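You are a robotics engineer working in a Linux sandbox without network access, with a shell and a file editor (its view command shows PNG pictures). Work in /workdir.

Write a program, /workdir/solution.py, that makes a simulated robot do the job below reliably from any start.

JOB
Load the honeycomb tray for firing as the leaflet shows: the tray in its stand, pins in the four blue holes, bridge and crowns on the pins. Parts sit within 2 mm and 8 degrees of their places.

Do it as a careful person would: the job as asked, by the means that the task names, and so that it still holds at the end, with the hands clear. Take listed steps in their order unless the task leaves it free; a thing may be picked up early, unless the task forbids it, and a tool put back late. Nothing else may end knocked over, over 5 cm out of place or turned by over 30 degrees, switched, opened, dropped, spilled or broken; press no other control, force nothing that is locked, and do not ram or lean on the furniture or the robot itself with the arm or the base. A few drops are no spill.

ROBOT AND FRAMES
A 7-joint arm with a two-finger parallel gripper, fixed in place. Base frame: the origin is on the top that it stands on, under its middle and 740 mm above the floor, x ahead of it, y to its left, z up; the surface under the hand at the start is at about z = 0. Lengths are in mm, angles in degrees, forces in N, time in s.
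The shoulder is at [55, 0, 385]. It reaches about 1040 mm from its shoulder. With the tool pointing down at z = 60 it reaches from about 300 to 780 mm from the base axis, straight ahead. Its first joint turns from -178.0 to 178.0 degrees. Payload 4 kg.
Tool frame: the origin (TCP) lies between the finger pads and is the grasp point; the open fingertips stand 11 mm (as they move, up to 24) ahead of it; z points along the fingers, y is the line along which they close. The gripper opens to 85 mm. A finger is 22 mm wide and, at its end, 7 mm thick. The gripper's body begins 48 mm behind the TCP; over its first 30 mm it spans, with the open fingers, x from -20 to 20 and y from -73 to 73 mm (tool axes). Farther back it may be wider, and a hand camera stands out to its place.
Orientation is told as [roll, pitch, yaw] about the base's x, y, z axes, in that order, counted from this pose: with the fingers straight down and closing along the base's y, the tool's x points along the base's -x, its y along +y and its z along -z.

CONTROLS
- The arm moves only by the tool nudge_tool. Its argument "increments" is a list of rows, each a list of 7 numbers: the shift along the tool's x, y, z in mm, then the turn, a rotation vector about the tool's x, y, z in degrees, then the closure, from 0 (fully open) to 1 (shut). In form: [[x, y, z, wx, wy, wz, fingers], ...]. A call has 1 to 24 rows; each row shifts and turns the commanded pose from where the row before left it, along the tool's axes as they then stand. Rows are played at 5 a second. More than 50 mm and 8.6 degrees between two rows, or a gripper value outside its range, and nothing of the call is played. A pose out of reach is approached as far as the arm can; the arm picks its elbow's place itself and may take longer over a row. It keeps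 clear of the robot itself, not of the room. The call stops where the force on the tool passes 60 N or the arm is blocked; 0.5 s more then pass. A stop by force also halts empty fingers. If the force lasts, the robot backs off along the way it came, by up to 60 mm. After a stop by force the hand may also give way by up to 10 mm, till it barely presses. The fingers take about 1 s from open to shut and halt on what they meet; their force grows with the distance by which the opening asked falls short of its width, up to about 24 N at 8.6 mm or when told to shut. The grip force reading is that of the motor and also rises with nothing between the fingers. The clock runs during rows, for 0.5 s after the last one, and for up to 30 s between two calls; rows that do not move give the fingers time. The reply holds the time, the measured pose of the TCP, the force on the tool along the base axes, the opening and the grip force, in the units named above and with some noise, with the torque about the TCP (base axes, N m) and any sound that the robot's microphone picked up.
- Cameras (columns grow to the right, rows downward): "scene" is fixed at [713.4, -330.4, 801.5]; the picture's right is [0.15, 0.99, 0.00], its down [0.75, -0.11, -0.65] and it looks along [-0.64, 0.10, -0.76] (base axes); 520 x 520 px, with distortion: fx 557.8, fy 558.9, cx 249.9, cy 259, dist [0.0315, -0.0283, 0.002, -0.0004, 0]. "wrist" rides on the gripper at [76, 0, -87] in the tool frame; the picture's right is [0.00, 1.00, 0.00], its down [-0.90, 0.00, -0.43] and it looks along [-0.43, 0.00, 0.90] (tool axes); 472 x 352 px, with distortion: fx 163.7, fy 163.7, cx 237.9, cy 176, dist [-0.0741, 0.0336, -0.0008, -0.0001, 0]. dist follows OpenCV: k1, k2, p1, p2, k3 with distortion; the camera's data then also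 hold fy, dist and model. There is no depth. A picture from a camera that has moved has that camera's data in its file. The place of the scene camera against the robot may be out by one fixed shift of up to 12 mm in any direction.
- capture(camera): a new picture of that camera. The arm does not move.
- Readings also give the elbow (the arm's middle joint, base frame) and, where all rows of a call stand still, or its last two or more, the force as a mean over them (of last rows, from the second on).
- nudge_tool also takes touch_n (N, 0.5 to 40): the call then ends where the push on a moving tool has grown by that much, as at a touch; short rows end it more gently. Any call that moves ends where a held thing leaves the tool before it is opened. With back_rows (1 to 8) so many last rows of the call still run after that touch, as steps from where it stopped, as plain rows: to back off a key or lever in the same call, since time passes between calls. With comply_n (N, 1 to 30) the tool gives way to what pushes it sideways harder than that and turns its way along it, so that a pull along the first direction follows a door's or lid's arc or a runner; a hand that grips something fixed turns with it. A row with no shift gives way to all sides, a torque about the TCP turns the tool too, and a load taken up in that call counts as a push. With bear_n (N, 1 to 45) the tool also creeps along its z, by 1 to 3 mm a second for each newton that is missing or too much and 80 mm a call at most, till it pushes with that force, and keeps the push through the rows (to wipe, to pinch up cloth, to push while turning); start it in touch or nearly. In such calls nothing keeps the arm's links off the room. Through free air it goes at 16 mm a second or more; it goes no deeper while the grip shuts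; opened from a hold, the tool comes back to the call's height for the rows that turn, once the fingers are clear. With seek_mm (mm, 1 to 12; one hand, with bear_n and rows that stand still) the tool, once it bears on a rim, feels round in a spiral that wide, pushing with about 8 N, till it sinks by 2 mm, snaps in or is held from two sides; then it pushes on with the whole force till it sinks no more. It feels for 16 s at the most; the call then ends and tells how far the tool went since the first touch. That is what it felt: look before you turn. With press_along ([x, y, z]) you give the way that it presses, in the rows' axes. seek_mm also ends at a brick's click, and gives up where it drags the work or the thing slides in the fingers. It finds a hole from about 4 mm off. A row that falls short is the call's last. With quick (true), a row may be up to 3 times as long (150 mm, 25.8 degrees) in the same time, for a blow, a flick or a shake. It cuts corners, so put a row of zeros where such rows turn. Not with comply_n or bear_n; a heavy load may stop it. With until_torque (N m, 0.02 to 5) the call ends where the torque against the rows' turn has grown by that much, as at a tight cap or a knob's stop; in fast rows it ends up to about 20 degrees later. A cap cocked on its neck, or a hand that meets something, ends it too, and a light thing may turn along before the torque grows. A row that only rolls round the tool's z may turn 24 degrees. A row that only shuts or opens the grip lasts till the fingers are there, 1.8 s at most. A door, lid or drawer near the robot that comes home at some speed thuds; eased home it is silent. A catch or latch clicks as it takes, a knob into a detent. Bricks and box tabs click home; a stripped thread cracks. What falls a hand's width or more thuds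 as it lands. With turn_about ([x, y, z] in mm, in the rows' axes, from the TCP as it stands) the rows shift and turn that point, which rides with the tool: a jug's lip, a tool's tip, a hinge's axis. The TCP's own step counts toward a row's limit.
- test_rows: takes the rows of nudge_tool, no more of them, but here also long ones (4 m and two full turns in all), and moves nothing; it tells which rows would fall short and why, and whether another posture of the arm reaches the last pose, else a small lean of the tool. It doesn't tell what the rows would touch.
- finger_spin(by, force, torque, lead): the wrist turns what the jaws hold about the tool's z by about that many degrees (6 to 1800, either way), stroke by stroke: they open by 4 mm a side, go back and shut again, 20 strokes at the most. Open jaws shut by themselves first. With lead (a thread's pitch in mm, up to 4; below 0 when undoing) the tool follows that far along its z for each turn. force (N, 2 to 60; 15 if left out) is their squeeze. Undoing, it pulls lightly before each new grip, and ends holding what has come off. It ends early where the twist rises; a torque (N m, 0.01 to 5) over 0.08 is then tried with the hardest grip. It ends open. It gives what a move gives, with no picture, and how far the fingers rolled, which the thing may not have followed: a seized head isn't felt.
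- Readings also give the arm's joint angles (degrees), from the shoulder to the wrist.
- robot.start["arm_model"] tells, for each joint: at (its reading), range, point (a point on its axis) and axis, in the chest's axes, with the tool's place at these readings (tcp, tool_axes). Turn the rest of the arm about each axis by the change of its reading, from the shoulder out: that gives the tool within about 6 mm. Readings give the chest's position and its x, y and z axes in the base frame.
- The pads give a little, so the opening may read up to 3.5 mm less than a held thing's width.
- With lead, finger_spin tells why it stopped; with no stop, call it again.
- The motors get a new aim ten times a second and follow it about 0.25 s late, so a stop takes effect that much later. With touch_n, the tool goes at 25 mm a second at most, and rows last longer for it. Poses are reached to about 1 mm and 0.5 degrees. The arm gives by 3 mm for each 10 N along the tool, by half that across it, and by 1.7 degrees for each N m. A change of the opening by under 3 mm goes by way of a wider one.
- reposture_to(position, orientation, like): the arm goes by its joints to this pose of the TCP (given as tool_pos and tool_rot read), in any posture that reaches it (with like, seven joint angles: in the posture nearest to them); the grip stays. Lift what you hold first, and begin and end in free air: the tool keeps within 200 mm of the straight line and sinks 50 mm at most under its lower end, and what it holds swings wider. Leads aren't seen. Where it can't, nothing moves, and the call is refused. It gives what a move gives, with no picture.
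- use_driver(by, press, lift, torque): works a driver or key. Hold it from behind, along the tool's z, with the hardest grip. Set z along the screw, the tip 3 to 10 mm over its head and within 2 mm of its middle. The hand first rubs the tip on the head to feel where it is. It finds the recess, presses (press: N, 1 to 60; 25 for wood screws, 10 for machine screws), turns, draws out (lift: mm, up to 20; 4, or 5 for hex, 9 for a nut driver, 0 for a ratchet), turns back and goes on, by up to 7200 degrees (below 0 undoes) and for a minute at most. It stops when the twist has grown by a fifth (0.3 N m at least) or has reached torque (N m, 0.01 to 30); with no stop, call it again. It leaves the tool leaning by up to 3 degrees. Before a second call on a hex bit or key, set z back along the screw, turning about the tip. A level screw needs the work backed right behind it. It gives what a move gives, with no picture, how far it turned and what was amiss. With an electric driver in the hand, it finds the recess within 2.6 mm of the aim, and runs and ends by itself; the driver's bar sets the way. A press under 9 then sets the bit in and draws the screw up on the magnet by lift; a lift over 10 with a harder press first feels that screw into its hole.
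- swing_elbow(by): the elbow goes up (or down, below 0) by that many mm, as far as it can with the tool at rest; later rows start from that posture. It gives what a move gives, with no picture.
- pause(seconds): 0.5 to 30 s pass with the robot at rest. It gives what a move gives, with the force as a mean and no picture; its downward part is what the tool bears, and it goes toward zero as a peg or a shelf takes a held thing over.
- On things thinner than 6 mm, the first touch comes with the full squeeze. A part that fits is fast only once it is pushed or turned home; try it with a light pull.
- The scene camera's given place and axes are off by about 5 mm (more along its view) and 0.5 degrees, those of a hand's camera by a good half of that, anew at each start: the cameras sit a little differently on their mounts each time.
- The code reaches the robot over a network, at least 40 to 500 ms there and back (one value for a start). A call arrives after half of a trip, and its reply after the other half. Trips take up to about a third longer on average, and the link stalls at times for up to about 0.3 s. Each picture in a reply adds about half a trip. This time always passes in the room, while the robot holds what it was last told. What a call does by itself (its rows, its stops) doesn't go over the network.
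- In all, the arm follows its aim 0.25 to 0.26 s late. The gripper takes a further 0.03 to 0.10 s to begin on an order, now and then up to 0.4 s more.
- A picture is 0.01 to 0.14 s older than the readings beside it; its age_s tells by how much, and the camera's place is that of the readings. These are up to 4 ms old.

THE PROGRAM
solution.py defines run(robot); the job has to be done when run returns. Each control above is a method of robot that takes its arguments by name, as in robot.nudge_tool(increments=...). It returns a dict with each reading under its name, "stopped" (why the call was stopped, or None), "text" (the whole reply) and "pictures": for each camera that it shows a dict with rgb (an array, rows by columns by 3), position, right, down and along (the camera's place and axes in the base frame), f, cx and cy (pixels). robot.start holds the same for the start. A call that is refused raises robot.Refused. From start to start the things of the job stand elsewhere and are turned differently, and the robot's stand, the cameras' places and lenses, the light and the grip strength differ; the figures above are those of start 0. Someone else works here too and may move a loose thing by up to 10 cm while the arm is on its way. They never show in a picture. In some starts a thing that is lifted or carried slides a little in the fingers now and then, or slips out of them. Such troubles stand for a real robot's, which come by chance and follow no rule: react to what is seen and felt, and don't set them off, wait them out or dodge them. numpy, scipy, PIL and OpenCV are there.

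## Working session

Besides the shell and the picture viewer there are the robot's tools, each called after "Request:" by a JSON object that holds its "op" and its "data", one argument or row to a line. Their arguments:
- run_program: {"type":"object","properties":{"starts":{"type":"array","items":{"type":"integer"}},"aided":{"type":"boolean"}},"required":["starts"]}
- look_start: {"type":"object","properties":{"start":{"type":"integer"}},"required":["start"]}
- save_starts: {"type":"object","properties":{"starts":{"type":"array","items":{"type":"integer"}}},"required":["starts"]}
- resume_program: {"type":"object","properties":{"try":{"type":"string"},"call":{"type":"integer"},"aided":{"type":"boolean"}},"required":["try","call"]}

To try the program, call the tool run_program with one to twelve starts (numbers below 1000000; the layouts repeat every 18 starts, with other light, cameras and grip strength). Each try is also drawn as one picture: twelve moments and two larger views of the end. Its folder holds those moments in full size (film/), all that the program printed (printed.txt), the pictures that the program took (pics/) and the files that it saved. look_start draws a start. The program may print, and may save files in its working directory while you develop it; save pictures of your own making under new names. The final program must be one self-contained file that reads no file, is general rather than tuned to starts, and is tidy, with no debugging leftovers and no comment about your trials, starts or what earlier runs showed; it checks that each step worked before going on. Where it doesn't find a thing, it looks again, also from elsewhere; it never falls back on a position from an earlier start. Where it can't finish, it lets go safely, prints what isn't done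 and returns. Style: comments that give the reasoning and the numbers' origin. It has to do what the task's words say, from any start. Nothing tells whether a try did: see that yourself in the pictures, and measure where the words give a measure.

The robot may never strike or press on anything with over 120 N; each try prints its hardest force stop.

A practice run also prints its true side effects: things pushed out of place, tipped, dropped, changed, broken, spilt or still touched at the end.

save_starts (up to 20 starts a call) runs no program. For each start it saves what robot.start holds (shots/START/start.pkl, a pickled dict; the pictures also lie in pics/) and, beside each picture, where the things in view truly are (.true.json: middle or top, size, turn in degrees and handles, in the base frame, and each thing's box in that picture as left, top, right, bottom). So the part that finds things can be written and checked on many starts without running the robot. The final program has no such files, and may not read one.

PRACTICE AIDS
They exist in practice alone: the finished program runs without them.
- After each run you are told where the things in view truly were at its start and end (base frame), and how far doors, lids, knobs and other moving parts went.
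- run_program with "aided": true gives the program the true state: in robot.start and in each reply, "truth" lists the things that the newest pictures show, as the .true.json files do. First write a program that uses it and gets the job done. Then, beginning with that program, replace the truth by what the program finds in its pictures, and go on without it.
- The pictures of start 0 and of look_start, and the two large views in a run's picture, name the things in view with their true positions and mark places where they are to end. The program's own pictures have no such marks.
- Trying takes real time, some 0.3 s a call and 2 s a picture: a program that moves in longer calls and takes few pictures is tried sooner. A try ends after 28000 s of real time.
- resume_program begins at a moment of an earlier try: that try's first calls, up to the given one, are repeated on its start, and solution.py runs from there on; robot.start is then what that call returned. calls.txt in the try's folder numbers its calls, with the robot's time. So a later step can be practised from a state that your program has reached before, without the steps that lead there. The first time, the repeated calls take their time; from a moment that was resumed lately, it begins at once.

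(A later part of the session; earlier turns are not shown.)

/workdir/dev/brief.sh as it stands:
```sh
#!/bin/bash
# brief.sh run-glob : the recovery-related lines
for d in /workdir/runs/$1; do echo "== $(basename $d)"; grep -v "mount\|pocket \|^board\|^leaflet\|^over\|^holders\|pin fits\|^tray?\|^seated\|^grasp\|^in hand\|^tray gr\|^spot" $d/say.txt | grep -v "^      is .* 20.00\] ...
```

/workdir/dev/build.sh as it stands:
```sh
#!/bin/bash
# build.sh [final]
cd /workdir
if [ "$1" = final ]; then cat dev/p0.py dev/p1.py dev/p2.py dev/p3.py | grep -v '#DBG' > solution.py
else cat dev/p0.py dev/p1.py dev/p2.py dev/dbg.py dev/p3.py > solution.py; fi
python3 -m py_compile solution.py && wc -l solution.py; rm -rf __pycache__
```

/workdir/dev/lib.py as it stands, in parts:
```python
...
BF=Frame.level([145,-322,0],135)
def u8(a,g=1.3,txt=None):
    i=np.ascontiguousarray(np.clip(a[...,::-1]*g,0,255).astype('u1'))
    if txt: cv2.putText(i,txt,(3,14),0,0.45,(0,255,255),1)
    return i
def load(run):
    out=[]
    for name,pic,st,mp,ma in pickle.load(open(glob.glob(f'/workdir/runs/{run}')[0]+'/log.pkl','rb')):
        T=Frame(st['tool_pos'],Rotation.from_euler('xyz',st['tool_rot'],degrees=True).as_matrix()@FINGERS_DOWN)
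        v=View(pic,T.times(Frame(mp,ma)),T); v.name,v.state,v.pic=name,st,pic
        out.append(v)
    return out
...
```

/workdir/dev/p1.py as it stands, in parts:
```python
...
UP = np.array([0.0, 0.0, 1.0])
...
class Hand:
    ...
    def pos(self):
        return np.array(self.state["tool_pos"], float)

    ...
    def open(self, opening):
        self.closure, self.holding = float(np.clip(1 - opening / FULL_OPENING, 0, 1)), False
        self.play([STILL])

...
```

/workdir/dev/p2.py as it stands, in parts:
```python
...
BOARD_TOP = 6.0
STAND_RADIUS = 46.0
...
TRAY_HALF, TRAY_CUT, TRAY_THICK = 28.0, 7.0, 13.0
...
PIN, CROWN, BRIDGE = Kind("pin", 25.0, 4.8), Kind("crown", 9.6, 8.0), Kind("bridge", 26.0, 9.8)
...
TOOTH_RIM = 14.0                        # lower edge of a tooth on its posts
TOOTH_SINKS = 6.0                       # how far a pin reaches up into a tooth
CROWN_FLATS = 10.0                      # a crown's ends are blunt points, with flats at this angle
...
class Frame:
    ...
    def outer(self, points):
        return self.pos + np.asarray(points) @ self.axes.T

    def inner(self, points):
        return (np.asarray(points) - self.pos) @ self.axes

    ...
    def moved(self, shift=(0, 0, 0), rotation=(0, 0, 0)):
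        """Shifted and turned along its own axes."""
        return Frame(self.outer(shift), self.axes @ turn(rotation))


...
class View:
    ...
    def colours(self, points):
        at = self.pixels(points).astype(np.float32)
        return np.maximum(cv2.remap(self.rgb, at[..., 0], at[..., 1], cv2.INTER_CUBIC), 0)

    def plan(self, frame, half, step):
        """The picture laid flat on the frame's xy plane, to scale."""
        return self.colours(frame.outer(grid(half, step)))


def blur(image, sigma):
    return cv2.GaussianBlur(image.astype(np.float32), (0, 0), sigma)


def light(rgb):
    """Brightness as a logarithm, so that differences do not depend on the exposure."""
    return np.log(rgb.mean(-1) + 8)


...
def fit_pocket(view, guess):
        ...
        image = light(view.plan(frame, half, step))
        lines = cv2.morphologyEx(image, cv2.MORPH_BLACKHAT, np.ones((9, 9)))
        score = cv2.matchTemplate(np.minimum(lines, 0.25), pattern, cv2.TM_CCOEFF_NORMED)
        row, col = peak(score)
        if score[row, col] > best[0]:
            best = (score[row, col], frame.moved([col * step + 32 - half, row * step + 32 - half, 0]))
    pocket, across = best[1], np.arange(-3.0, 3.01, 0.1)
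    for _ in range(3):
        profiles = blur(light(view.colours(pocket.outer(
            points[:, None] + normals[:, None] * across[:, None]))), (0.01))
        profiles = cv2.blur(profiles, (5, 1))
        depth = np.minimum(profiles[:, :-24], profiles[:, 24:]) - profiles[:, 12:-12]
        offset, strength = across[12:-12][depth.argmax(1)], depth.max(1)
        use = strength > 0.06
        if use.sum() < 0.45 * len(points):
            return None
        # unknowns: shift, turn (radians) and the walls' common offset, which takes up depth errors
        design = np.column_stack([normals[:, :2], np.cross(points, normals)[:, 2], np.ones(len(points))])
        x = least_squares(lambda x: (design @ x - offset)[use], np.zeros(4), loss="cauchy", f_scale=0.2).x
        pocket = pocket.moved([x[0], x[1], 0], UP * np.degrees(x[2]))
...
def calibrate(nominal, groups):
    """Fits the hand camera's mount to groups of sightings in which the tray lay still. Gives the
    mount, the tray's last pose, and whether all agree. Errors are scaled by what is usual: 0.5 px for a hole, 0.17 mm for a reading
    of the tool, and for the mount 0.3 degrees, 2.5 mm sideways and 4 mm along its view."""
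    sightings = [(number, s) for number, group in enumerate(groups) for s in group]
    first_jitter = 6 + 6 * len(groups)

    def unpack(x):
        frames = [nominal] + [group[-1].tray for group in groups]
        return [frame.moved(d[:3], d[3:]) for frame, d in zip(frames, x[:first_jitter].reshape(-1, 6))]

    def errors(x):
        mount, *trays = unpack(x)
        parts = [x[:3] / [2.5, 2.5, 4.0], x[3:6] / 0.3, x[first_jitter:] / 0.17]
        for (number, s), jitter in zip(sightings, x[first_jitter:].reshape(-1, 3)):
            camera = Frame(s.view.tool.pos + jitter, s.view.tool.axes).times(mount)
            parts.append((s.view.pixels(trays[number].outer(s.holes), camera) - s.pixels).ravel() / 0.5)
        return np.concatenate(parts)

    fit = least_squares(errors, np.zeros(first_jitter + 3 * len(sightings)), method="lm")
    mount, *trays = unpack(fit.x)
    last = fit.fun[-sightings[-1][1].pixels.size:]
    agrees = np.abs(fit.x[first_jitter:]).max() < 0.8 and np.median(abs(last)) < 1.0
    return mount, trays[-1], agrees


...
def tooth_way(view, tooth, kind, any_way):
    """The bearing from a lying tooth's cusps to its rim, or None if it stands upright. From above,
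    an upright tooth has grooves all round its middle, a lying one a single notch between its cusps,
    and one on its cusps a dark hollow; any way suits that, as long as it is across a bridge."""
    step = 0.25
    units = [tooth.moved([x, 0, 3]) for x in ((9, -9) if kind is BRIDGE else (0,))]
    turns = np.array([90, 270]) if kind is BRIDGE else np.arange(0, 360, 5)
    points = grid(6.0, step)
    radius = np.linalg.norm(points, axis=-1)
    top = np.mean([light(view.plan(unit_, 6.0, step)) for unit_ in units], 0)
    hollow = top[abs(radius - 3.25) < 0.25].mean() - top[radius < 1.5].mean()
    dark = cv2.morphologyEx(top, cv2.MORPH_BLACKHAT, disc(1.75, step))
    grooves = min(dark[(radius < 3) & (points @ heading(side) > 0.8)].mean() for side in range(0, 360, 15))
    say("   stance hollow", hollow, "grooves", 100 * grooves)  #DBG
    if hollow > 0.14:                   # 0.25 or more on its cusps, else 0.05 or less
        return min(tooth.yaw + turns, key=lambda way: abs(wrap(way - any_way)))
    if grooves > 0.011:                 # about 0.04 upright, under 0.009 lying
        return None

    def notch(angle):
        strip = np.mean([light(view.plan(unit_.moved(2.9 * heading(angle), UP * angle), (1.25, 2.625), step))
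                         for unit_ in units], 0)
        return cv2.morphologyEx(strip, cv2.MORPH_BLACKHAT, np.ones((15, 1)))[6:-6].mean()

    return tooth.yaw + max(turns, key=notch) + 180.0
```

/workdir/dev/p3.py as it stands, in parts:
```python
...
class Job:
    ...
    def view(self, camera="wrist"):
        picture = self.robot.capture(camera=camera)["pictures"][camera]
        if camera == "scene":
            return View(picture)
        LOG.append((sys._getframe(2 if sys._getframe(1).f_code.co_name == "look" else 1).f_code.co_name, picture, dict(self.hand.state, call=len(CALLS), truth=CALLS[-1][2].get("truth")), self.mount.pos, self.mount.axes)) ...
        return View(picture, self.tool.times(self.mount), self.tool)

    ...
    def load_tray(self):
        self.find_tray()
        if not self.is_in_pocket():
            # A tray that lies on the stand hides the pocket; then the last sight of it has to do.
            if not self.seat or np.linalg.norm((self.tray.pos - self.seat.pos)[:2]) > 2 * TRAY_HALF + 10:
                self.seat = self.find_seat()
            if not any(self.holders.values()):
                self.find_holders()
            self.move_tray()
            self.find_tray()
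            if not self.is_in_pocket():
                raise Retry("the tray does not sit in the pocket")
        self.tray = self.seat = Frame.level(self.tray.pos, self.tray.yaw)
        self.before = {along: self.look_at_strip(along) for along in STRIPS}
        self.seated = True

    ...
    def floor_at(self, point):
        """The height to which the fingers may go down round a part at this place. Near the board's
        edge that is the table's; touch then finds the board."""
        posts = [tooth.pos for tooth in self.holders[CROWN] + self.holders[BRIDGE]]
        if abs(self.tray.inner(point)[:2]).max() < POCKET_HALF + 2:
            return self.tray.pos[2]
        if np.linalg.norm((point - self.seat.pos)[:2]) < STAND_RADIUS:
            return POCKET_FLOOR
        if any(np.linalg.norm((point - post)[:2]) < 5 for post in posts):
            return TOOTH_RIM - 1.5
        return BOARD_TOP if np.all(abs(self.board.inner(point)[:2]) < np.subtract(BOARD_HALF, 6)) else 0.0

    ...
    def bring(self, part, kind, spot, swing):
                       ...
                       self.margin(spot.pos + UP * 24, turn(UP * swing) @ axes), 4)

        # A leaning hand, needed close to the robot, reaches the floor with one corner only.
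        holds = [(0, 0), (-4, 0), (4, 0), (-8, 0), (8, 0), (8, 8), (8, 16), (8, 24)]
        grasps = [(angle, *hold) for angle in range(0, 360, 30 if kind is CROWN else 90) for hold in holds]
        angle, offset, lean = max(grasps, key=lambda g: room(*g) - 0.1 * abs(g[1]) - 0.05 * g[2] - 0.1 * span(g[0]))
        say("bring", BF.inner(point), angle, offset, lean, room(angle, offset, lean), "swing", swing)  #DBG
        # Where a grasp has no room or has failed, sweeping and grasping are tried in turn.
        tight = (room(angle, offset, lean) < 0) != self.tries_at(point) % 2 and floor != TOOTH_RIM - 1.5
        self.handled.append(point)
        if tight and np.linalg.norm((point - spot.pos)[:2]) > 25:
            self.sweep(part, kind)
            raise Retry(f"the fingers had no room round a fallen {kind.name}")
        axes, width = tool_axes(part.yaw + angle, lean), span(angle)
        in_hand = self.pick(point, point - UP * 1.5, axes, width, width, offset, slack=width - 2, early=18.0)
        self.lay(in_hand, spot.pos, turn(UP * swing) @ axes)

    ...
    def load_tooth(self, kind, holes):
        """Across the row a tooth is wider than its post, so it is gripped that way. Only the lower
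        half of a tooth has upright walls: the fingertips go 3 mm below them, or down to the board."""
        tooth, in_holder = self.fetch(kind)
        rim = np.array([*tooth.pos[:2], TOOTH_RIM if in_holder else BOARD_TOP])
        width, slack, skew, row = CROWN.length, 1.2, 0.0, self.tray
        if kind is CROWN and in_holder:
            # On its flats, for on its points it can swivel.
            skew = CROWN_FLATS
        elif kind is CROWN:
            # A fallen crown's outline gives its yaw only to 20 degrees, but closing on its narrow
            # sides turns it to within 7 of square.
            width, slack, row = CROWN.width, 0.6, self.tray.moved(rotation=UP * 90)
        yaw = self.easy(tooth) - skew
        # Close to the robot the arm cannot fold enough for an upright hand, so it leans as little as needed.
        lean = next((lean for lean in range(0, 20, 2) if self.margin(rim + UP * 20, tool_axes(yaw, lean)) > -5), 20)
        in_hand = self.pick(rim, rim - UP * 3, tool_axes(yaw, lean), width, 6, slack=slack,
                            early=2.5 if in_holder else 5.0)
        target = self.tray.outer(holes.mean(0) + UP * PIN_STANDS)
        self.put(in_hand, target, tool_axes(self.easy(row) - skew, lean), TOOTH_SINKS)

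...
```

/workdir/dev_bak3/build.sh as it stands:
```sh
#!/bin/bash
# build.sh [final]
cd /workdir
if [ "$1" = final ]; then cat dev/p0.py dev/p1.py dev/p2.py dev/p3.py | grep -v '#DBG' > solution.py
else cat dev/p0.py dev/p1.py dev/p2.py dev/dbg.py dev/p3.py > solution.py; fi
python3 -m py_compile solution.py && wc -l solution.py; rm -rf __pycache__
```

Request:
{"op": "run_program", "data": {
  "starts": [67,68,69,70,71,72],
  "aided": true
}}

```text
start 67: the program ran to its end; ended at 603 s after 381 calls; force stops 0; side effects: none; picture: runs/026_start67/film.png
truly, at the start (base frame, mm): honeycomb tray middle [314.0, -361.0, 11.0], turned -176.0 degrees; unglazed crown middle [57.0, -283.0, 19.0], turned 135.0 degrees; unglazed crown middle [29.0, -254.0, 19.0], turned 135.0 degrees; porcelain bridge middle [85.0, -226.0, 19.0], turned 135.0 degrees; leaflet middle [-86.0, -459.0, 133.0], turned 128.0 degrees; steel tray stand middle [145.0, -322.0, 16.0], turned 135.0 degrees
truly, at the end (base frame, mm): honeycomb tray middle [146.0, -322.0, 29.0], turned 135.0 degrees; unglazed crown middle [57.0, -283.0, 19.0], turned 135.0 degrees; unglazed crown middle [29.0, -254.0, 19.0], turned 135.0 degrees; porcelain bridge middle [118.0, -323.0, 49.0], turned -14.0 degrees; steel tray stand middle [145.0, -322.0, 16.0], turned 135.0 degrees; firing board middle [145.0, -322.0, 10.0], turned 135.0 degrees; leaflet middle [-86.0, -459.0, 133.0], turned 128.0 degrees
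retry: dropped
retry: the fingers had no room round a fallen pin
retry: the fingers closed to 8.5 mm instead of 4.8 mm
retry: the fingers met something on their way to the part
retry: the fingers closed to 0.0 mm instead of 4.8 mm
retry: the fingers closed to 0.0 mm instead of 4.8 mm
retry: the fingers closed to 8.5 mm instead of 4.8 mm
retry: the fingers had no room round a fallen pin
retry: the fingers met something on their way to the part
Stopped: the fingers met something on their way to the part. Not in place: pin, bridge, crown, crown.

start 68: the program ran to its end; ended at 778 s after 466 calls; force stops 0; side effects: none; picture: runs/026_start68/film.png
truly, at the start (base frame, mm): honeycomb tray middle [322.0, -314.0, 7.0], turned 106.0 degrees; unglazed crown middle [57.0, -283.0, 19.0], turned 135.0 degrees; unglazed crown middle [29.0, -254.0, 19.0], turned 135.0 degrees; porcelain bridge middle [85.0, -226.0, 19.0], turned 135.0 degrees; steel tray stand middle [145.0, -322.0, 16.0], turned 135.0 degrees; folded teal shirt middle [470.0, -652.0, 29.0], turned 136.0 degrees; firing board middle [145.0, -322.0, 10.0], turned 135.0 degrees; folded teal shirt middle [467.0, -659.0, 9.0], turned 134.0 degrees; leaflet middle [-20.0, -547.0, 133.0], turned 135.0 degrees
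truly, at the end (base frame, mm): honeycomb tray middle [145.0, -322.0, 29.0], turned 135.0 degrees; unglazed crown middle [144.0, -301.0, 51.0], turned -38.0 degrees; unglazed crown middle [166.0, -322.0, 51.0], turned -41.0 degrees; porcelain bridge middle [134.0, -332.0, 51.0], turned 136.0 degrees; steel tray stand middle [145.0, -322.0, 16.0], turned 135.0 degrees; firing board middle [145.0, -322.0, 10.0], turned 135.0 degrees; leaflet middle [-20.0, -547.0, 133.0], turned 135.0 degrees
retry: the fingers met something on their way round the tray
retry: dropped
retry: dropped
retry: the fingers had no room round a fallen crown
retry: the fingers had no room round a fallen crown

start 69: the program ran to its end; ended at 582 s after 307 calls; force stops 0; side effects: none; picture: runs/026_start69/film.png
truly, at the start (base frame, mm): honeycomb tray middle [147.0, -450.0, 11.0], turned -134.0 degrees; firing pin middle [226.0, -452.0, 20.0], turned -45.0 degrees; firing pin middle [204.0, -430.0, 20.0], turned -45.0 degrees; firing pin middle [181.0, -407.0, 20.0], turned -45.0 degrees; firing pin middle [249.0, -475.0, 20.0], turned -45.0 degrees; unglazed crown middle [57.0, -283.0, 19.0], turned 135.0 degrees; unglazed crown middle [29.0, -254.0, 19.0], turned 135.0 degrees; porcelain bridge middle [85.0, -226.0, 19.0], turned 135.0 degrees; leaflet middle [2.0, -530.0, 133.0], turned 134.0 degrees; steel tray stand middle [145.0, -322.0, 16.0], turned 135.0 degrees; firing board middle [145.0, -322.0, 10.0], turned 135.0 degrees
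truly, at the end (base frame, mm): honeycomb tray middle [145.0, -321.0, 29.0], turned 135.0 degrees; firing pin middle [145.0, -300.0, 40.0], turned -45.0 degrees; firing pin middle [141.0, -338.0, 40.0], turned -45.0 degrees; unglazed crown middle [145.0, -300.0, 51.0], turned -39.0 degrees; unglazed crown middle [167.0, -321.0, 51.0], turned 135.0 degrees; porcelain bridge middle [135.0, -332.0, 51.0], turned 136.0 degrees; steel tray stand middle [145.0, -322.0, 16.0], turned 135.0 degrees; firing board middle [145.0, -322.0, 10.0], turned 135.0 degrees; leaflet middle [2.0, -530.0, 133.0], turned 134.0 degrees
retry: dropped

start 70: the program ran to its end; ended at 508 s after 321 calls; force stops 0; side effects: none; picture: runs/026_start70/film.png
truly, at the start (base frame, mm): honeycomb tray middle [314.0, -420.0, 13.0], turned -74.0 degrees; firing pin middle [226.0, -452.0, 20.0], turned -45.0 degrees; firing pin middle [204.0, -430.0, 20.0], turned -45.0 degrees; firing pin middle [181.0, -407.0, 20.0], turned -45.0 degrees; firing pin middle [249.0, -475.0, 20.0], turned -45.0 degrees; unglazed crown middle [57.0, -283.0, 19.0], turned 135.0 degrees; unglazed crown middle [29.0, -254.0, 19.0], turned 135.0 degrees; porcelain bridge middle [85.0, -226.0, 19.0], turned 135.0 degrees
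truly, at the end (base frame, mm): honeycomb tray middle [145.0, -321.0, 29.0], turned 135.0 degrees; unglazed crown middle [146.0, -300.0, 51.0], turned 135.0 degrees; unglazed crown middle [167.0, -321.0, 51.0], turned 141.0 degrees; porcelain bridge middle [135.0, -332.0, 51.0], turned 137.0 degrees; steel tray stand middle [145.0, -322.0, 16.0], turned 135.0 degrees; firing board middle [145.0, -322.0, 10.0], turned 135.0 degrees; leaflet middle [-50.0, -523.0, 133.0], turned 141.0 degrees
retry: it slipped out of the fingers
retry: dropped

start 71: the program ran to its end; ended at 908 s after 469 calls; force stops 0; side effects: none; picture: runs/026_start71/film.png
truly, at the start (base frame, mm): honeycomb tray middle [327.0, -456.0, 10.0], turned -51.0 degrees; firing pin middle [226.0, -452.0, 20.0], turned -45.0 degrees; firing pin middle [204.0, -430.0, 20.0], turned -45.0 degrees; firing pin middle [181.0, -407.0, 20.0], turned -45.0 degrees; firing pin middle [249.0, -475.0, 20.0], turned -45.0 degrees; unglazed crown middle [57.0, -283.0, 19.0], turned 135.0 degrees; unglazed crown middle [29.0, -254.0, 19.0], turned 135.0 degrees; porcelain bridge middle [85.0, -226.0, 19.0], turned 135.0 degrees; leaflet middle [-49.0, -489.0, 133.0], turned 127.0 degrees; steel tray stand middle [145.0, -322.0, 16.0], turned 135.0 degrees; firing board middle [145.0, -322.0, 10.0], turned 135.0 degrees
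truly, at the end (base frame, mm): honeycomb tray middle [145.0, -322.0, 29.0], turned 135.0 degrees; unglazed crown middle [166.0, -322.0, 51.0], turned -41.0 degrees; unglazed crown middle [145.0, -301.0, 51.0], turned 135.0 degrees; porcelain bridge middle [135.0, -332.0, 51.0], turned 136.0 degrees; steel tray stand middle [145.0, -322.0, 16.0], turned 135.0 degrees; firing board middle [145.0, -322.0, 10.0], turned 135.0 degrees; leaflet middle [-49.0, -489.0, 133.0], turned 127.0 degrees
retry: dropped
retry: dropped
retry: a crown was not found
retry: dropped

start 72: the program ran to its end; ended at 641 s after 323 calls; force stops 0; side effects: none; picture: runs/026_start72/film.png
truly, at the start (base frame, mm): honeycomb tray middle [226.0, -206.0, 7.0], turned -5.0 degrees; firing pin middle [226.0, -453.0, 20.0], turned -45.0 degrees; firing pin middle [204.0, -430.0, 20.0], turned -45.0 degrees; firing pin middle [181.0, -407.0, 20.0], turned -45.0 degrees; firing pin middle [249.0, -475.0, 20.0], turned -45.0 degrees; unglazed crown middle [57.0, -283.0, 19.0], turned 135.0 degrees; unglazed crown middle [28.0, -254.0, 19.0], turned 135.0 degrees; porcelain bridge middle [85.0, -226.0, 19.0], turned 135.0 degrees
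truly, at the end (base frame, mm): honeycomb tray middle [145.0, -321.0, 29.0], turned 135.0 degrees; unglazed crown middle [146.0, -300.0, 51.0], turned 134.0 degrees; unglazed crown middle [166.0, -321.0, 51.0], turned -44.0 degrees; porcelain bridge middle [134.0, -332.0, 51.0], turned 136.0 degrees; steel tray stand middle [145.0, -322.0, 16.0], turned 135.0 degrees; firing board middle [145.0, -322.0, 10.0], turned 135.0 degrees; leaflet middle [-29.0, -507.0, 133.0], turned 133.0 degrees
retry: dropped
```

```bash
cd /workdir; bash dev/brief.sh "026_start67" 130 | grep -v "^down\|^pin \[\|upright again\|laid" | awk '/FORCED DROP (crown|bridge)/{f=1} f' | head -40;  python3 - <<'E'
exec(open('/workdir/dev/lib.py').read())
V=load('026_start67')
vs=[v for v in V if v.name in('look_at_strip',) and abs(BF.inner(v.camera.pos)[0])<20]
print([v.state['call'] for v in vs])
ims=[u8(v.plan(BF.moved([0,0,45]),(40,40),0.25),1.2,str(v.state['call'])) for v in (vs[5],vs[6],vs[10],vs[-1])]
cv2.imwrite('pics/a.png',np.hstack(ims))
E
```

```text
FORCED DROP bridge 4 4
      is [0.71 23.33 48.00] 87.00 21
RETRY dropped [138.80 -335.00 95.80] [-4.81 13.58 95.80]
inspect [0.00 1.00 1.00 1.00] [-0.06 -0.28 0.00] -0.15 0.15
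   new 0 24.66 [6.35 18.83 39.26] 162.19
   new 0 29.95 [-4.93 34.62 26.00] 116.24
   new 105 7.66 [109.63 -19.73 10.00] 136.77
bring [-4.93 34.62 22.00] 0 8 0 -6.39 swing 0.00
sweep [-30.89 42.62 23.00] 0.00 -270.00 2.26
RETRY the fingers had no room round a fallen pin [116.10 -353.80 46.90] [-2.05 42.92 46.90]
inspect [0.00 1.00 1.00 1.00] [0.95 -0.60 0.00] -0.35 0.17
   new 0 20.19 [13.03 19.28 39.26] 126.66
   new 0 56.70 [15.52 38.20 26.00] -138.27
   new 105 7.48 [109.96 -19.79 10.00] 132.68
bring [15.52 38.20 22.00] 0 8 0 4 swing 0.00
   floor at [15.57 38.10 22.24] [-0.80 0.90 1.60]
RETRY the fingers closed to 8.5 mm instead of 4.8 mm [101.40 -343.30 47.10] [15.77 45.89 47.10]
inspect [0.00 1.00 1.00 1.00] [0.87 -0.26 0.00] -0.38 0.13
   new 0 19.42 [13.82 18.65 39.26] 119.48
   new 0 52.78 [16.92 37.89 26.00] -148.78
bring [16.92 37.89 22.00] 0 8 0 4 swing 0.00
sweep [-1.09 41.89 23.00] 0.00 -270.00 3.37
   floor at [-0.65 41.89 26.43] [0.40 -0.10 0.00]
RETRY the fingers met something on their way to the part [115.90 -351.90 50.30] [-0.57 41.72 50.30]
inspect [0.00 1.00 1.00 1.00] [0.92 -0.18 0.00] -0.41 0.14
   new 0 22.33 [14.36 18.46 39.26] 114.15
   new 0 46.92 [23.29 36.02 26.00] 172.65
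bring [23.29 36.02 22.00] 0 8 0 1.00 swing 0.00
   floor at [22.69 36.30 26.45] [-0.20 0.50 0.50]
RETRY the fingers closed to 0.0 mm instead of 4.8 mm [95.40 -330.70 51.60] [28.92 41.22 51.60]
inspect [0.00 1.00 1.00 1.00] [0.99 -0.26 0.00] -0.39 0.13
   new 0 16.42 [9.28 18.77 39.26] 151.12
   new 0 53.11 [15.69 37.77 26.00] -156.24
bring [9.28 18.77 35.26] 0 0 0 4 swing 0.00
   floor at [8.78 19.71 51.44] [0.20 -0.90 0.60]
RETRY the fingers closed to 0.0 mm instead of 4.8 mm [124.60 -329.50 78.00] [9.12 19.73 78.00]
inspect [0.00 1.00 1.00 1.00] [0.54 -0.23 0.00] -0.31 0.17
   new 0 15.23 [12.44 19.14 39.26] 133.10
   new 0 52.33 [8.54 37.94 26.00] 64.39
   new 105 8.34 [110.10 -19.96 10.00] 133.94
[56, 68, 89, 109, 129, 149, 163, 170, 190, 197, 219, 226, 245, 252, 273, 280, 301, 308, 329, 336, 356, 363]
```

View /workdir/pics/a.png

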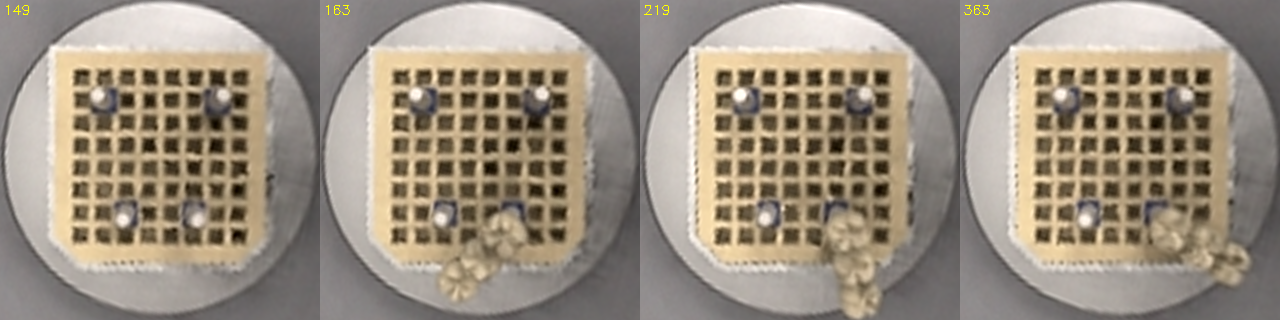

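```bash
cd /workdir; cp -r dev dev_bak4; cat > dev/p0.py <<'E'
"""Loads the honeycomb tray for firing, in the leaflet's order: the tray into its stand, a pin into
each of the four blue holes, the bridge on the close pair of pins, a crown on each of the others.

The fits are tighter than the cameras' mounting errors, so the hand camera is first calibrated on
the tray's grid of holes, and every part is then measured from close above. After each step the
tray is inspected, and the first thing that it lacks is done next. A part that has slipped out of
the fingers is searched for, brought to a clear spot, stood up and loaded from there.

Lengths are in mm, angles in degrees, forces in N; positions are in the base frame unless said.
"""
E
python3 - <<'E'
p=open('dev/p2.py').read()
old='''        profiles = blur(light(view.colours(pocket.outer(
            points[:, None] + normals[:, None] * across[:, None]))), (0.01))
        profiles = cv2.blur(profiles, (5, 1))
'''
new='''        lines = pocket.outer(points[:, None] + normals[:, None] * across[:, None])
        profiles = cv2.blur(light(view.colours(lines)), (5, 1))
'''
assert old in p; p=p.replace(old,new)
old=p[p.index('    """Fits the hand camera\'s mount'):p.index('    sightings = [(number, s)')]
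p=p.replace(old,'''    """Fits the hand camera's mount to groups of sightings in which the tray lay still. Gives the
    mount, the tray's last pose, and whether all agree. Errors are scaled by what is usual: 0.5 px
    for a hole, 0.17 mm for a reading of the tool, and for the mount 0.3 degrees, 2.5 mm sideways
    and 4 mm along its view."""
''')
p=p.replace("units = [tooth.moved","ends = [tooth.moved").replace("for unit_ in units","for end in ends").replace("unit_","end")
p=p.replace("TOOTH_SINKS = 6.0 ","POST_FLOOR = TOOTH_RIM - 1.5            # the fingers' floor round a tooth that is still on its post\nTOOTH_SINKS = 6.0 ")
open('dev/p2.py','w').write(p)
p=open('dev/p3.py').read()
p=p.replace("return TOOTH_RIM - 1.5","return POST_FLOOR").replace("floor != TOOTH_RIM - 1.5","floor != POST_FLOOR")
old='''            if not self.seat or np.linalg.norm((self.tray.pos - self.seat.pos)[:2]) > 2 * TRAY_HALF + 10:
'''
new='''            if not (self.seat and self.tray.pos[2] > BOARD_TOP + TRAY_THICK + 3
                    and np.linalg.norm((self.tray.pos - self.seat.pos)[:2]) < STAND_RADIUS + TRAY_HALF):
'''
assert old in p; p=p.replace(old,new)
old='''            # sides turns it to within 7 of square.
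            width, slack, row = CROWN.width, 0.6, self.tray.moved(rotation=UP * 90)
'''
new='''            # sides, which are 3 degrees askew, turns it to within 5.
            width, slack, skew, row = CROWN.width, 0.6, 3.0, self.tray.moved(rotation=UP * 90)
'''
assert old in p; p=p.replace(old,new)
open('dev/p3.py','w').write(p)
E
bash dev/build.sh; grep -n "end\b" dev/p2.py | tail -8; awk 'length>120 && !/#DBG/{print FILENAME": "FNR": "length}' dev/p[0-3].py
```

```text
1434 solution.py
278:            normals.append(np.cross(way, UP))
333:            parts.append((s.view.pixels(trays[number].outer(s.holes), camera) - s.pixels).ravel() / 0.5)
356:            tops.append(top)
392:        shapes.append((frame.moved(middle, UP * yaw), length, width, level[inside].sum() * step ** 2))
402:    scaled by its own brightness nearby, because the hand may shade one end."""
460:    top = np.mean([light(view.plan(end, 6.0, step)) for end in ends], 0)
471:        strip = np.mean([light(view.plan(end.moved(2.9 * heading(angle), UP * angle), (1.25, 2.625), step))
472:                         for end in ends], 0)
dev/p3.py: 442: 123
```

Request:
{"op": "run_program", "data": {
  "starts": [73,74,75,76,77,78,79,80,81,82,83,84],
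  "aided": true
}}

```text
start 73: the program ran to its end; ended at 323 s after 207 calls; force stops 0; side effects: none; picture: runs/027_start73/film.png
truly, at the start (base frame, mm): honeycomb tray middle [358.0, -341.0, 7.0], turned -13.0 degrees; firing pin middle [249.0, -475.0, 20.0], turned -45.0 degrees; unglazed crown middle [57.0, -283.0, 19.0], turned 135.0 degrees; unglazed crown middle [29.0, -254.0, 19.0], turned 135.0 degrees; porcelain bridge middle [85.0, -226.0, 19.0], turned 135.0 degrees; steel tray stand middle [145.0, -322.0, 16.0], turned 135.0 degrees; firing board middle [145.0, -322.0, 10.0], turned 135.0 degrees; leaflet middle [-138.0, -420.0, 133.0], turned 141.0 degrees
truly, at the end (base frame, mm): honeycomb tray middle [146.0, -322.0, 29.0], turned 135.0 degrees; unglazed crown middle [146.0, -301.0, 51.0], turned 135.0 degrees; unglazed crown middle [167.0, -322.0, 51.0], turned 134.0 degrees; porcelain bridge middle [135.0, -332.0, 51.0], turned 136.0 degrees; steel tray stand middle [145.0, -322.0, 16.0], turned 135.0 degrees; firing board middle [145.0, -322.0, 10.0], turned 135.0 degrees; leaflet middle [-138.0, -420.0, 133.0], turned 141.0 degrees

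start 74: the program ran to its end; ended at 348 s after 201 calls; force stops 0; side effects: none; picture: runs/027_start74/film.png
truly, at the start (base frame, mm): honeycomb tray middle [212.0, -525.0, 10.0], turned 37.0 degrees; firing pin middle [226.0, -452.0, 20.0], turned -45.0 degrees; firing pin middle [204.0, -430.0, 20.0], turned -45.0 degrees; firing pin middle [181.0, -407.0, 20.0], turned -45.0 degrees; firing pin middle [249.0, -475.0, 20.0], turned -45.0 degrees; unglazed crown middle [57.0, -283.0, 19.0], turned 135.0 degrees; unglazed crown middle [29.0, -254.0, 19.0], turned 135.0 degrees; porcelain bridge middle [85.0, -226.0, 19.0], turned 135.0 degrees
truly, at the end (base frame, mm): honeycomb tray middle [145.0, -321.0, 29.0], turned 135.0 degrees; unglazed crown middle [145.0, -300.0, 51.0], turned 134.0 degrees; unglazed crown middle [166.0, -321.0, 51.0], turned 134.0 degrees; porcelain bridge middle [134.0, -332.0, 51.0], turned 137.0 degrees; steel tray stand middle [145.0, -322.0, 16.0], turned 135.0 degrees; firing board middle [145.0, -322.0, 10.0], turned 135.0 degrees; leaflet middle [-74.0, -487.0, 133.0], turned 135.0 degrees

start 75: the program ran to its end; ended at 328 s after 208 calls; force stops 0; side effects: none; picture: runs/027_start75/film.png
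truly, at the start (base frame, mm): honeycomb tray middle [315.0, -431.0, 13.0], turned -8.0 degrees; firing pin middle [226.0, -452.0, 20.0], turned -45.0 degrees; firing pin middle [204.0, -430.0, 20.0], turned -45.0 degrees; firing pin middle [181.0, -407.0, 20.0], turned -45.0 degrees; firing pin middle [249.0, -475.0, 20.0], turned -45.0 degrees; unglazed crown middle [57.0, -283.0, 19.0], turned 135.0 degrees; unglazed crown middle [29.0, -254.0, 19.0], turned 135.0 degrees; porcelain bridge middle [85.0, -226.0, 19.0], turned 135.0 degrees
truly, at the end (base frame, mm): honeycomb tray middle [145.0, -322.0, 29.0], turned 135.0 degrees; unglazed crown middle [145.0, -301.0, 51.0], turned 134.0 degrees; unglazed crown middle [166.0, -322.0, 51.0], turned 134.0 degrees; porcelain bridge middle [135.0, -333.0, 51.0], turned 135.0 degrees; steel tray stand middle [145.0, -322.0, 16.0], turned 135.0 degrees; firing board middle [145.0, -322.0, 10.0], turned 135.0 degrees; leaflet middle [-117.0, -452.0, 133.0], turned 127.0 degrees

start 76: the program ran to its end; ended at 230 s after 112 calls; force stops 0; side effects: none; picture: runs/027_start76/film.png
truly, at the start (base frame, mm): honeycomb tray middle [199.0, -198.0, 7.0], turned -11.0 degrees; firing pin middle [226.0, -452.0, 20.0], turned -45.0 degrees; firing pin middle [204.0, -430.0, 20.0], turned -45.0 degrees; firing pin middle [181.0, -407.0, 20.0], turned -45.0 degrees; unglazed crown middle [57.0, -283.0, 19.0], turned 135.0 degrees; unglazed crown middle [29.0, -254.0, 19.0], turned 135.0 degrees; porcelain bridge middle [85.0, -226.0, 19.0], turned 135.0 degrees; leaflet middle [-48.0, -476.0, 133.0], turned 147.0 degrees; steel tray stand middle [145.0, -322.0, 16.0], turned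 135.0 degrees; firing board middle [145.0, -322.0, 10.0], turned 135.0 degrees
truly, at the end (base frame, mm): honeycomb tray middle [145.0, -322.0, 29.0], turned 135.0 degrees; firing pin middle [226.0, -452.0, 20.0], turned -45.0 degrees; firing pin middle [204.0, -430.0, 20.0], turned -45.0 degrees; firing pin middle [181.0, -407.0, 20.0], turned -45.0 degrees; firing pin middle [249.0, -475.0, 20.0], turned -45.0 degrees; unglazed crown middle [57.0, -283.0, 19.0], turned 135.0 degrees; unglazed crown middle [29.0, -254.0, 19.0], turned 135.0 degrees; porcelain bridge middle [85.0, -226.0, 19.0], turned 135.0 degrees; steel tray stand middle [145.0, -322.0, 16.0], turned 135.0 degrees; firing board middle [145.0, -322.0, 10.0], turned 135.0 degrees; leaflet middle [-48.0, -476.0, 133.0], turned 147.0 degrees
retry: the tray is not between the fingers
retry: the arm fell short of its goal
retry: the arm fell short of its goal
retry: the arm fell short of its goal
retry: the arm fell short of its goal
retry: the arm fell short of its goal
retry: the arm fell short of its goal
retry: the arm fell short of its goal
Stopped: the arm fell short of its goal. Not in place: tray, pin, pin, pin, pin, bridge, crown, crown.

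start 77: the program ran to its end; ended at 353 s after 219 calls; force stops 0; side effects: none; picture: runs/027_start77/film.png
truly, at the start (base frame, mm): honeycomb tray middle [26.0, -378.0, 7.0], turned 66.0 degrees; firing pin middle [226.0, -452.0, 20.0], turned -45.0 degrees; firing pin middle [204.0, -430.0, 20.0], turned -45.0 degrees; firing pin middle [181.0, -407.0, 20.0], turned -45.0 degrees; firing pin middle [249.0, -475.0, 20.0], turned -45.0 degrees; unglazed crown middle [57.0, -283.0, 19.0], turned 135.0 degrees; unglazed crown middle [29.0, -254.0, 19.0], turned 135.0 degrees; porcelain bridge middle [85.0, -226.0, 19.0], turned 135.0 degrees; leaflet middle [-63.0, -513.0, 133.0], turned 138.0 degrees; steel tray stand middle [145.0, -322.0, 16.0], turned 135.0 degrees; firing board middle [145.0, -322.0, 10.0], turned 135.0 degrees
truly, at the end (base frame, mm): honeycomb tray middle [145.0, -322.0, 29.0], turned 135.0 degrees; firing pin middle [141.0, -339.0, 40.0], turned -45.0 degrees; unglazed crown middle [146.0, -301.0, 51.0], turned 134.0 degrees; unglazed crown middle [167.0, -322.0, 51.0], turned 134.0 degrees; porcelain bridge middle [135.0, -333.0, 51.0], turned 136.0 degrees; steel tray stand middle [145.0, -322.0, 16.0], turned 135.0 degrees; firing board middle [145.0, -322.0, 10.0], turned 135.0 degrees; leaflet middle [-63.0, -513.0, 133.0], turned 138.0 degrees

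start 78: the program ran to its end; ended at 354 s after 211 calls; force stops 0; side effects: none; picture: runs/027_start78/film.png
truly, at the start (base frame, mm): honeycomb tray middle [121.0, -442.0, 10.0], turned -143.0 degrees; firing pin middle [226.0, -452.0, 20.0], turned -45.0 degrees; firing pin middle [204.0, -430.0, 20.0], turned -45.0 degrees; firing pin middle [181.0, -407.0, 20.0], turned -45.0 degrees; firing pin middle [249.0, -475.0, 20.0], turned -45.0 degrees; unglazed crown middle [57.0, -283.0, 19.0], turned 135.0 degrees; unglazed crown middle [29.0, -254.0, 19.0], turned 135.0 degrees; porcelain bridge middle [85.0, -226.0, 19.0], turned 135.0 degrees; leaflet middle [-65.0, -493.0, 133.0], turned 130.0 degrees; steel tray stand middle [145.0, -322.0, 16.0], turned 135.0 degrees; firing board middle [145.0, -322.0, 10.0], turned 135.0 degrees
truly, at the end (base frame, mm): honeycomb tray middle [145.0, -321.0, 29.0], turned 135.0 degrees; unglazed crown middle [146.0, -300.0, 51.0], turned 134.0 degrees; unglazed crown middle [167.0, -322.0, 51.0], turned 135.0 degrees; porcelain bridge middle [134.0, -332.0, 51.0], turned 136.0 degrees; steel tray stand middle [145.0, -322.0, 16.0], turned 135.0 degrees; firing board middle [145.0, -322.0, 10.0], turned 135.0 degrees; leaflet middle [-65.0, -493.0, 133.0], turned 130.0 degrees

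start 79: the program ran to its end; ended at 374 s after 211 calls; force stops 0; side effects: none; picture: runs/027_start79/film.png
truly, at the start (base frame, mm): honeycomb tray middle [243.0, -238.0, 7.0], turned -140.0 degrees; firing pin middle [226.0, -452.0, 20.0], turned -45.0 degrees; firing pin middle [204.0, -430.0, 20.0], turned -45.0 degrees; firing pin middle [181.0, -407.0, 20.0], turned -45.0 degrees; firing pin middle [249.0, -475.0, 20.0], turned -45.0 degrees; unglazed crown middle [57.0, -283.0, 19.0], turned 135.0 degrees; unglazed crown middle [29.0, -254.0, 19.0], turned 135.0 degrees; porcelain bridge middle [85.0, -226.0, 19.0], turned 135.0 degrees; steel tray stand middle [145.0, -322.0, 16.0], turned 135.0 degrees; leaflet middle [-47.0, -490.0, 133.0], turned 125.0 degrees; firing board middle [145.0, -322.0, 10.0], turned 135.0 degrees
truly, at the end (base frame, mm): honeycomb tray middle [145.0, -322.0, 29.0], turned 135.0 degrees; unglazed crown middle [145.0, -301.0, 51.0], turned 134.0 degrees; unglazed crown middle [167.0, -322.0, 51.0], turned 134.0 degrees; porcelain bridge middle [135.0, -333.0, 51.0], turned 136.0 degrees; steel tray stand middle [145.0, -322.0, 16.0], turned 135.0 degrees; firing board middle [145.0, -322.0, 10.0], turned 135.0 degrees; leaflet middle [-47.0, -490.0, 133.0], turned 125.0 degrees

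start 80: the program ran to its end; ended at 356 s after 249 calls; force stops 0; side effects: none; picture: runs/027_start80/film.png
truly, at the start (base frame, mm): honeycomb tray middle [325.0, -423.0, 13.0], turned 128.0 degrees; firing pin middle [226.0, -452.0, 20.0], turned -45.0 degrees; firing pin middle [204.0, -430.0, 20.0], turned -45.0 degrees; firing pin middle [181.0, -407.0, 20.0], turned -45.0 degrees; firing pin middle [249.0, -475.0, 20.0], turned -45.0 degrees; unglazed crown middle [57.0, -283.0, 19.0], turned 135.0 degrees; unglazed crown middle [29.0, -254.0, 19.0], turned 135.0 degrees; porcelain bridge middle [85.0, -226.0, 19.0], turned 135.0 degrees; leaflet middle [9.0, -524.0, 133.0], turned 129.0 degrees; steel tray stand middle [145.0, -322.0, 16.0], turned 135.0 degrees; firing board middle [145.0, -322.0, 10.0], turned 135.0 degrees
truly, at the end (base frame, mm): honeycomb tray middle [145.0, -321.0, 29.0], turned 135.0 degrees; unglazed crown middle [146.0, -300.0, 51.0], turned 134.0 degrees; unglazed crown middle [167.0, -321.0, 51.0], turned 133.0 degrees; porcelain bridge middle [135.0, -332.0, 51.0], turned 137.0 degrees; steel tray stand middle [145.0, -322.0, 16.0], turned 135.0 degrees; firing board middle [145.0, -322.0, 10.0], turned 135.0 degrees; leaflet middle [9.0, -524.0, 133.0], turned 129.0 degrees
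retry: it slipped out of the fingers

start 81: the program ran to its end; ended at 340 s after 209 calls; force stops 0; side effects: none; picture: runs/027_start81/film.png
truly, at the start (base frame, mm): honeycomb tray middle [263.0, -420.0, 13.0], turned -51.0 degrees; firing pin middle [226.0, -452.0, 20.0], turned -45.0 degrees; firing pin middle [204.0, -430.0, 20.0], turned -45.0 degrees; firing pin middle [181.0, -407.0, 20.0], turned -45.0 degrees; firing pin middle [249.0, -475.0, 20.0], turned -45.0 degrees; unglazed crown middle [57.0, -283.0, 19.0], turned 135.0 degrees; unglazed crown middle [29.0, -254.0, 19.0], turned 135.0 degrees; porcelain bridge middle [85.0, -226.0, 19.0], turned 135.0 degrees; leaflet middle [-87.0, -471.0, 133.0], turned 145.0 degrees; steel tray stand middle [145.0, -322.0, 16.0], turned 135.0 degrees; firing board middle [145.0, -322.0, 10.0], turned 135.0 degrees
truly, at the end (base frame, mm): honeycomb tray middle [145.0, -322.0, 29.0], turned 135.0 degrees; unglazed crown middle [146.0, -301.0, 51.0], turned 134.0 degrees; unglazed crown middle [167.0, -322.0, 51.0], turned 135.0 degrees; porcelain bridge middle [135.0, -332.0, 51.0], turned 136.0 degrees; steel tray stand middle [145.0, -322.0, 16.0], turned 135.0 degrees; firing board middle [145.0, -322.0, 10.0], turned 135.0 degrees; leaflet middle [-87.0, -471.0, 133.0], turned 145.0 degrees

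start 82: the program ran to its end; ended at 358 s after 196 calls; force stops 0; side effects: none; picture: runs/027_start82/film.png
truly, at the start (base frame, mm): honeycomb tray middle [325.0, -257.0, 7.0], turned -12.0 degrees; firing pin middle [226.0, -452.0, 20.0], turned -45.0 degrees; firing pin middle [204.0, -430.0, 20.0], turned -45.0 degrees; firing pin middle [181.0, -407.0, 20.0], turned -45.0 degrees; firing pin middle [249.0, -475.0, 20.0], turned -45.0 degrees; unglazed crown middle [57.0, -283.0, 19.0], turned 135.0 degrees; unglazed crown middle [29.0, -254.0, 19.0], turned 135.0 degrees; porcelain bridge middle [85.0, -226.0, 19.0], turned 135.0 degrees
truly, at the end (base frame, mm): honeycomb tray middle [146.0, -322.0, 29.0], turned 135.0 degrees; unglazed crown middle [146.0, -301.0, 51.0], turned 135.0 degrees; unglazed crown middle [167.0, -322.0, 51.0], turned 131.0 degrees; porcelain bridge middle [135.0, -332.0, 51.0], turned 136.0 degrees; steel tray stand middle [145.0, -322.0, 16.0], turned 135.0 degrees; firing board middle [145.0, -322.0, 10.0], turned 135.0 degrees; leaflet middle [-58.0, -527.0, 133.0], turned 134.0 degrees

start 83: the program ran to its end; ended at 359 s after 205 calls; force stops 0; side effects: none; picture: runs/027_start83/film.png
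truly, at the start (base frame, mm): honeycomb tray middle [182.0, -480.0, 11.0], turned 63.0 degrees; firing pin middle [226.0, -452.0, 20.0], turned -45.0 degrees; firing pin middle [204.0, -430.0, 20.0], turned -45.0 degrees; firing pin middle [181.0, -407.0, 20.0], turned -45.0 degrees; firing pin middle [249.0, -475.0, 20.0], turned -45.0 degrees; unglazed crown middle [57.0, -283.0, 19.0], turned 135.0 degrees; unglazed crown middle [29.0, -254.0, 19.0], turned 135.0 degrees; porcelain bridge middle [85.0, -226.0, 19.0], turned 135.0 degrees; steel tray stand middle [145.0, -322.0, 16.0], turned 135.0 degrees; firing board middle [145.0, -322.0, 10.0], turned 135.0 degrees; folded teal shirt middle [470.0, -652.0, 29.0], turned 136.0 degrees; folded teal shirt middle [467.0, -659.0, 9.0], turned 134.0 degrees; leaflet middle [-90.0, -453.0, 133.0], turned 128.0 degrees
truly, at the end (base frame, mm): honeycomb tray middle [145.0, -322.0, 29.0], turned 135.0 degrees; unglazed crown middle [145.0, -301.0, 51.0], turned 135.0 degrees; unglazed crown middle [166.0, -322.0, 51.0], turned 135.0 degrees; porcelain bridge middle [134.0, -333.0, 51.0], turned 136.0 degrees; steel tray stand middle [145.0, -322.0, 16.0], turned 135.0 degrees; firing board middle [145.0, -322.0, 10.0], turned 135.0 degrees; leaflet middle [-90.0, -453.0, 133.0], turned 128.0 degrees

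start 84: the program ran to its end; ended at 380 s after 215 calls; force stops 0; side effects: none; picture: runs/027_start84/film.png
truly, at the start (base frame, mm): honeycomb tray middle [314.0, -470.0, 10.0], turned 30.0 degrees; firing pin middle [226.0, -453.0, 20.0], turned -45.0 degrees; firing pin middle [204.0, -430.0, 20.0], turned -45.0 degrees; firing pin middle [181.0, -407.0, 20.0], turned -45.0 degrees; firing pin middle [249.0, -475.0, 20.0], turned -45.0 degrees; unglazed crown middle [57.0, -283.0, 19.0], turned 135.0 degrees; unglazed crown middle [28.0, -254.0, 19.0], turned 135.0 degrees; porcelain bridge middle [85.0, -226.0, 19.0], turned 135.0 degrees; leaflet middle [-115.0, -450.0, 133.0], turned 144.0 degrees; steel tray stand middle [145.0, -322.0, 16.0], turned 135.0 degrees; firing board middle [145.0, -322.0, 10.0], turned 135.0 degrees
truly, at the end (base frame, mm): honeycomb tray middle [145.0, -322.0, 29.0], turned 134.0 degrees; firing pin middle [166.0, -322.0, 40.0], turned -45.0 degrees; unglazed crown middle [145.0, -301.0, 51.0], turned 134.0 degrees; unglazed crown middle [167.0, -323.0, 51.0], turned 132.0 degrees; porcelain bridge middle [134.0, -332.0, 51.0], turned 136.0 degrees; steel tray stand middle [145.0, -322.0, 16.0], turned 135.0 degrees; firing board middle [145.0, -322.0, 10.0], turned 135.0 degrees; leaflet middle [-115.0, -450.0, 133.0], turned 144.0 degrees
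```

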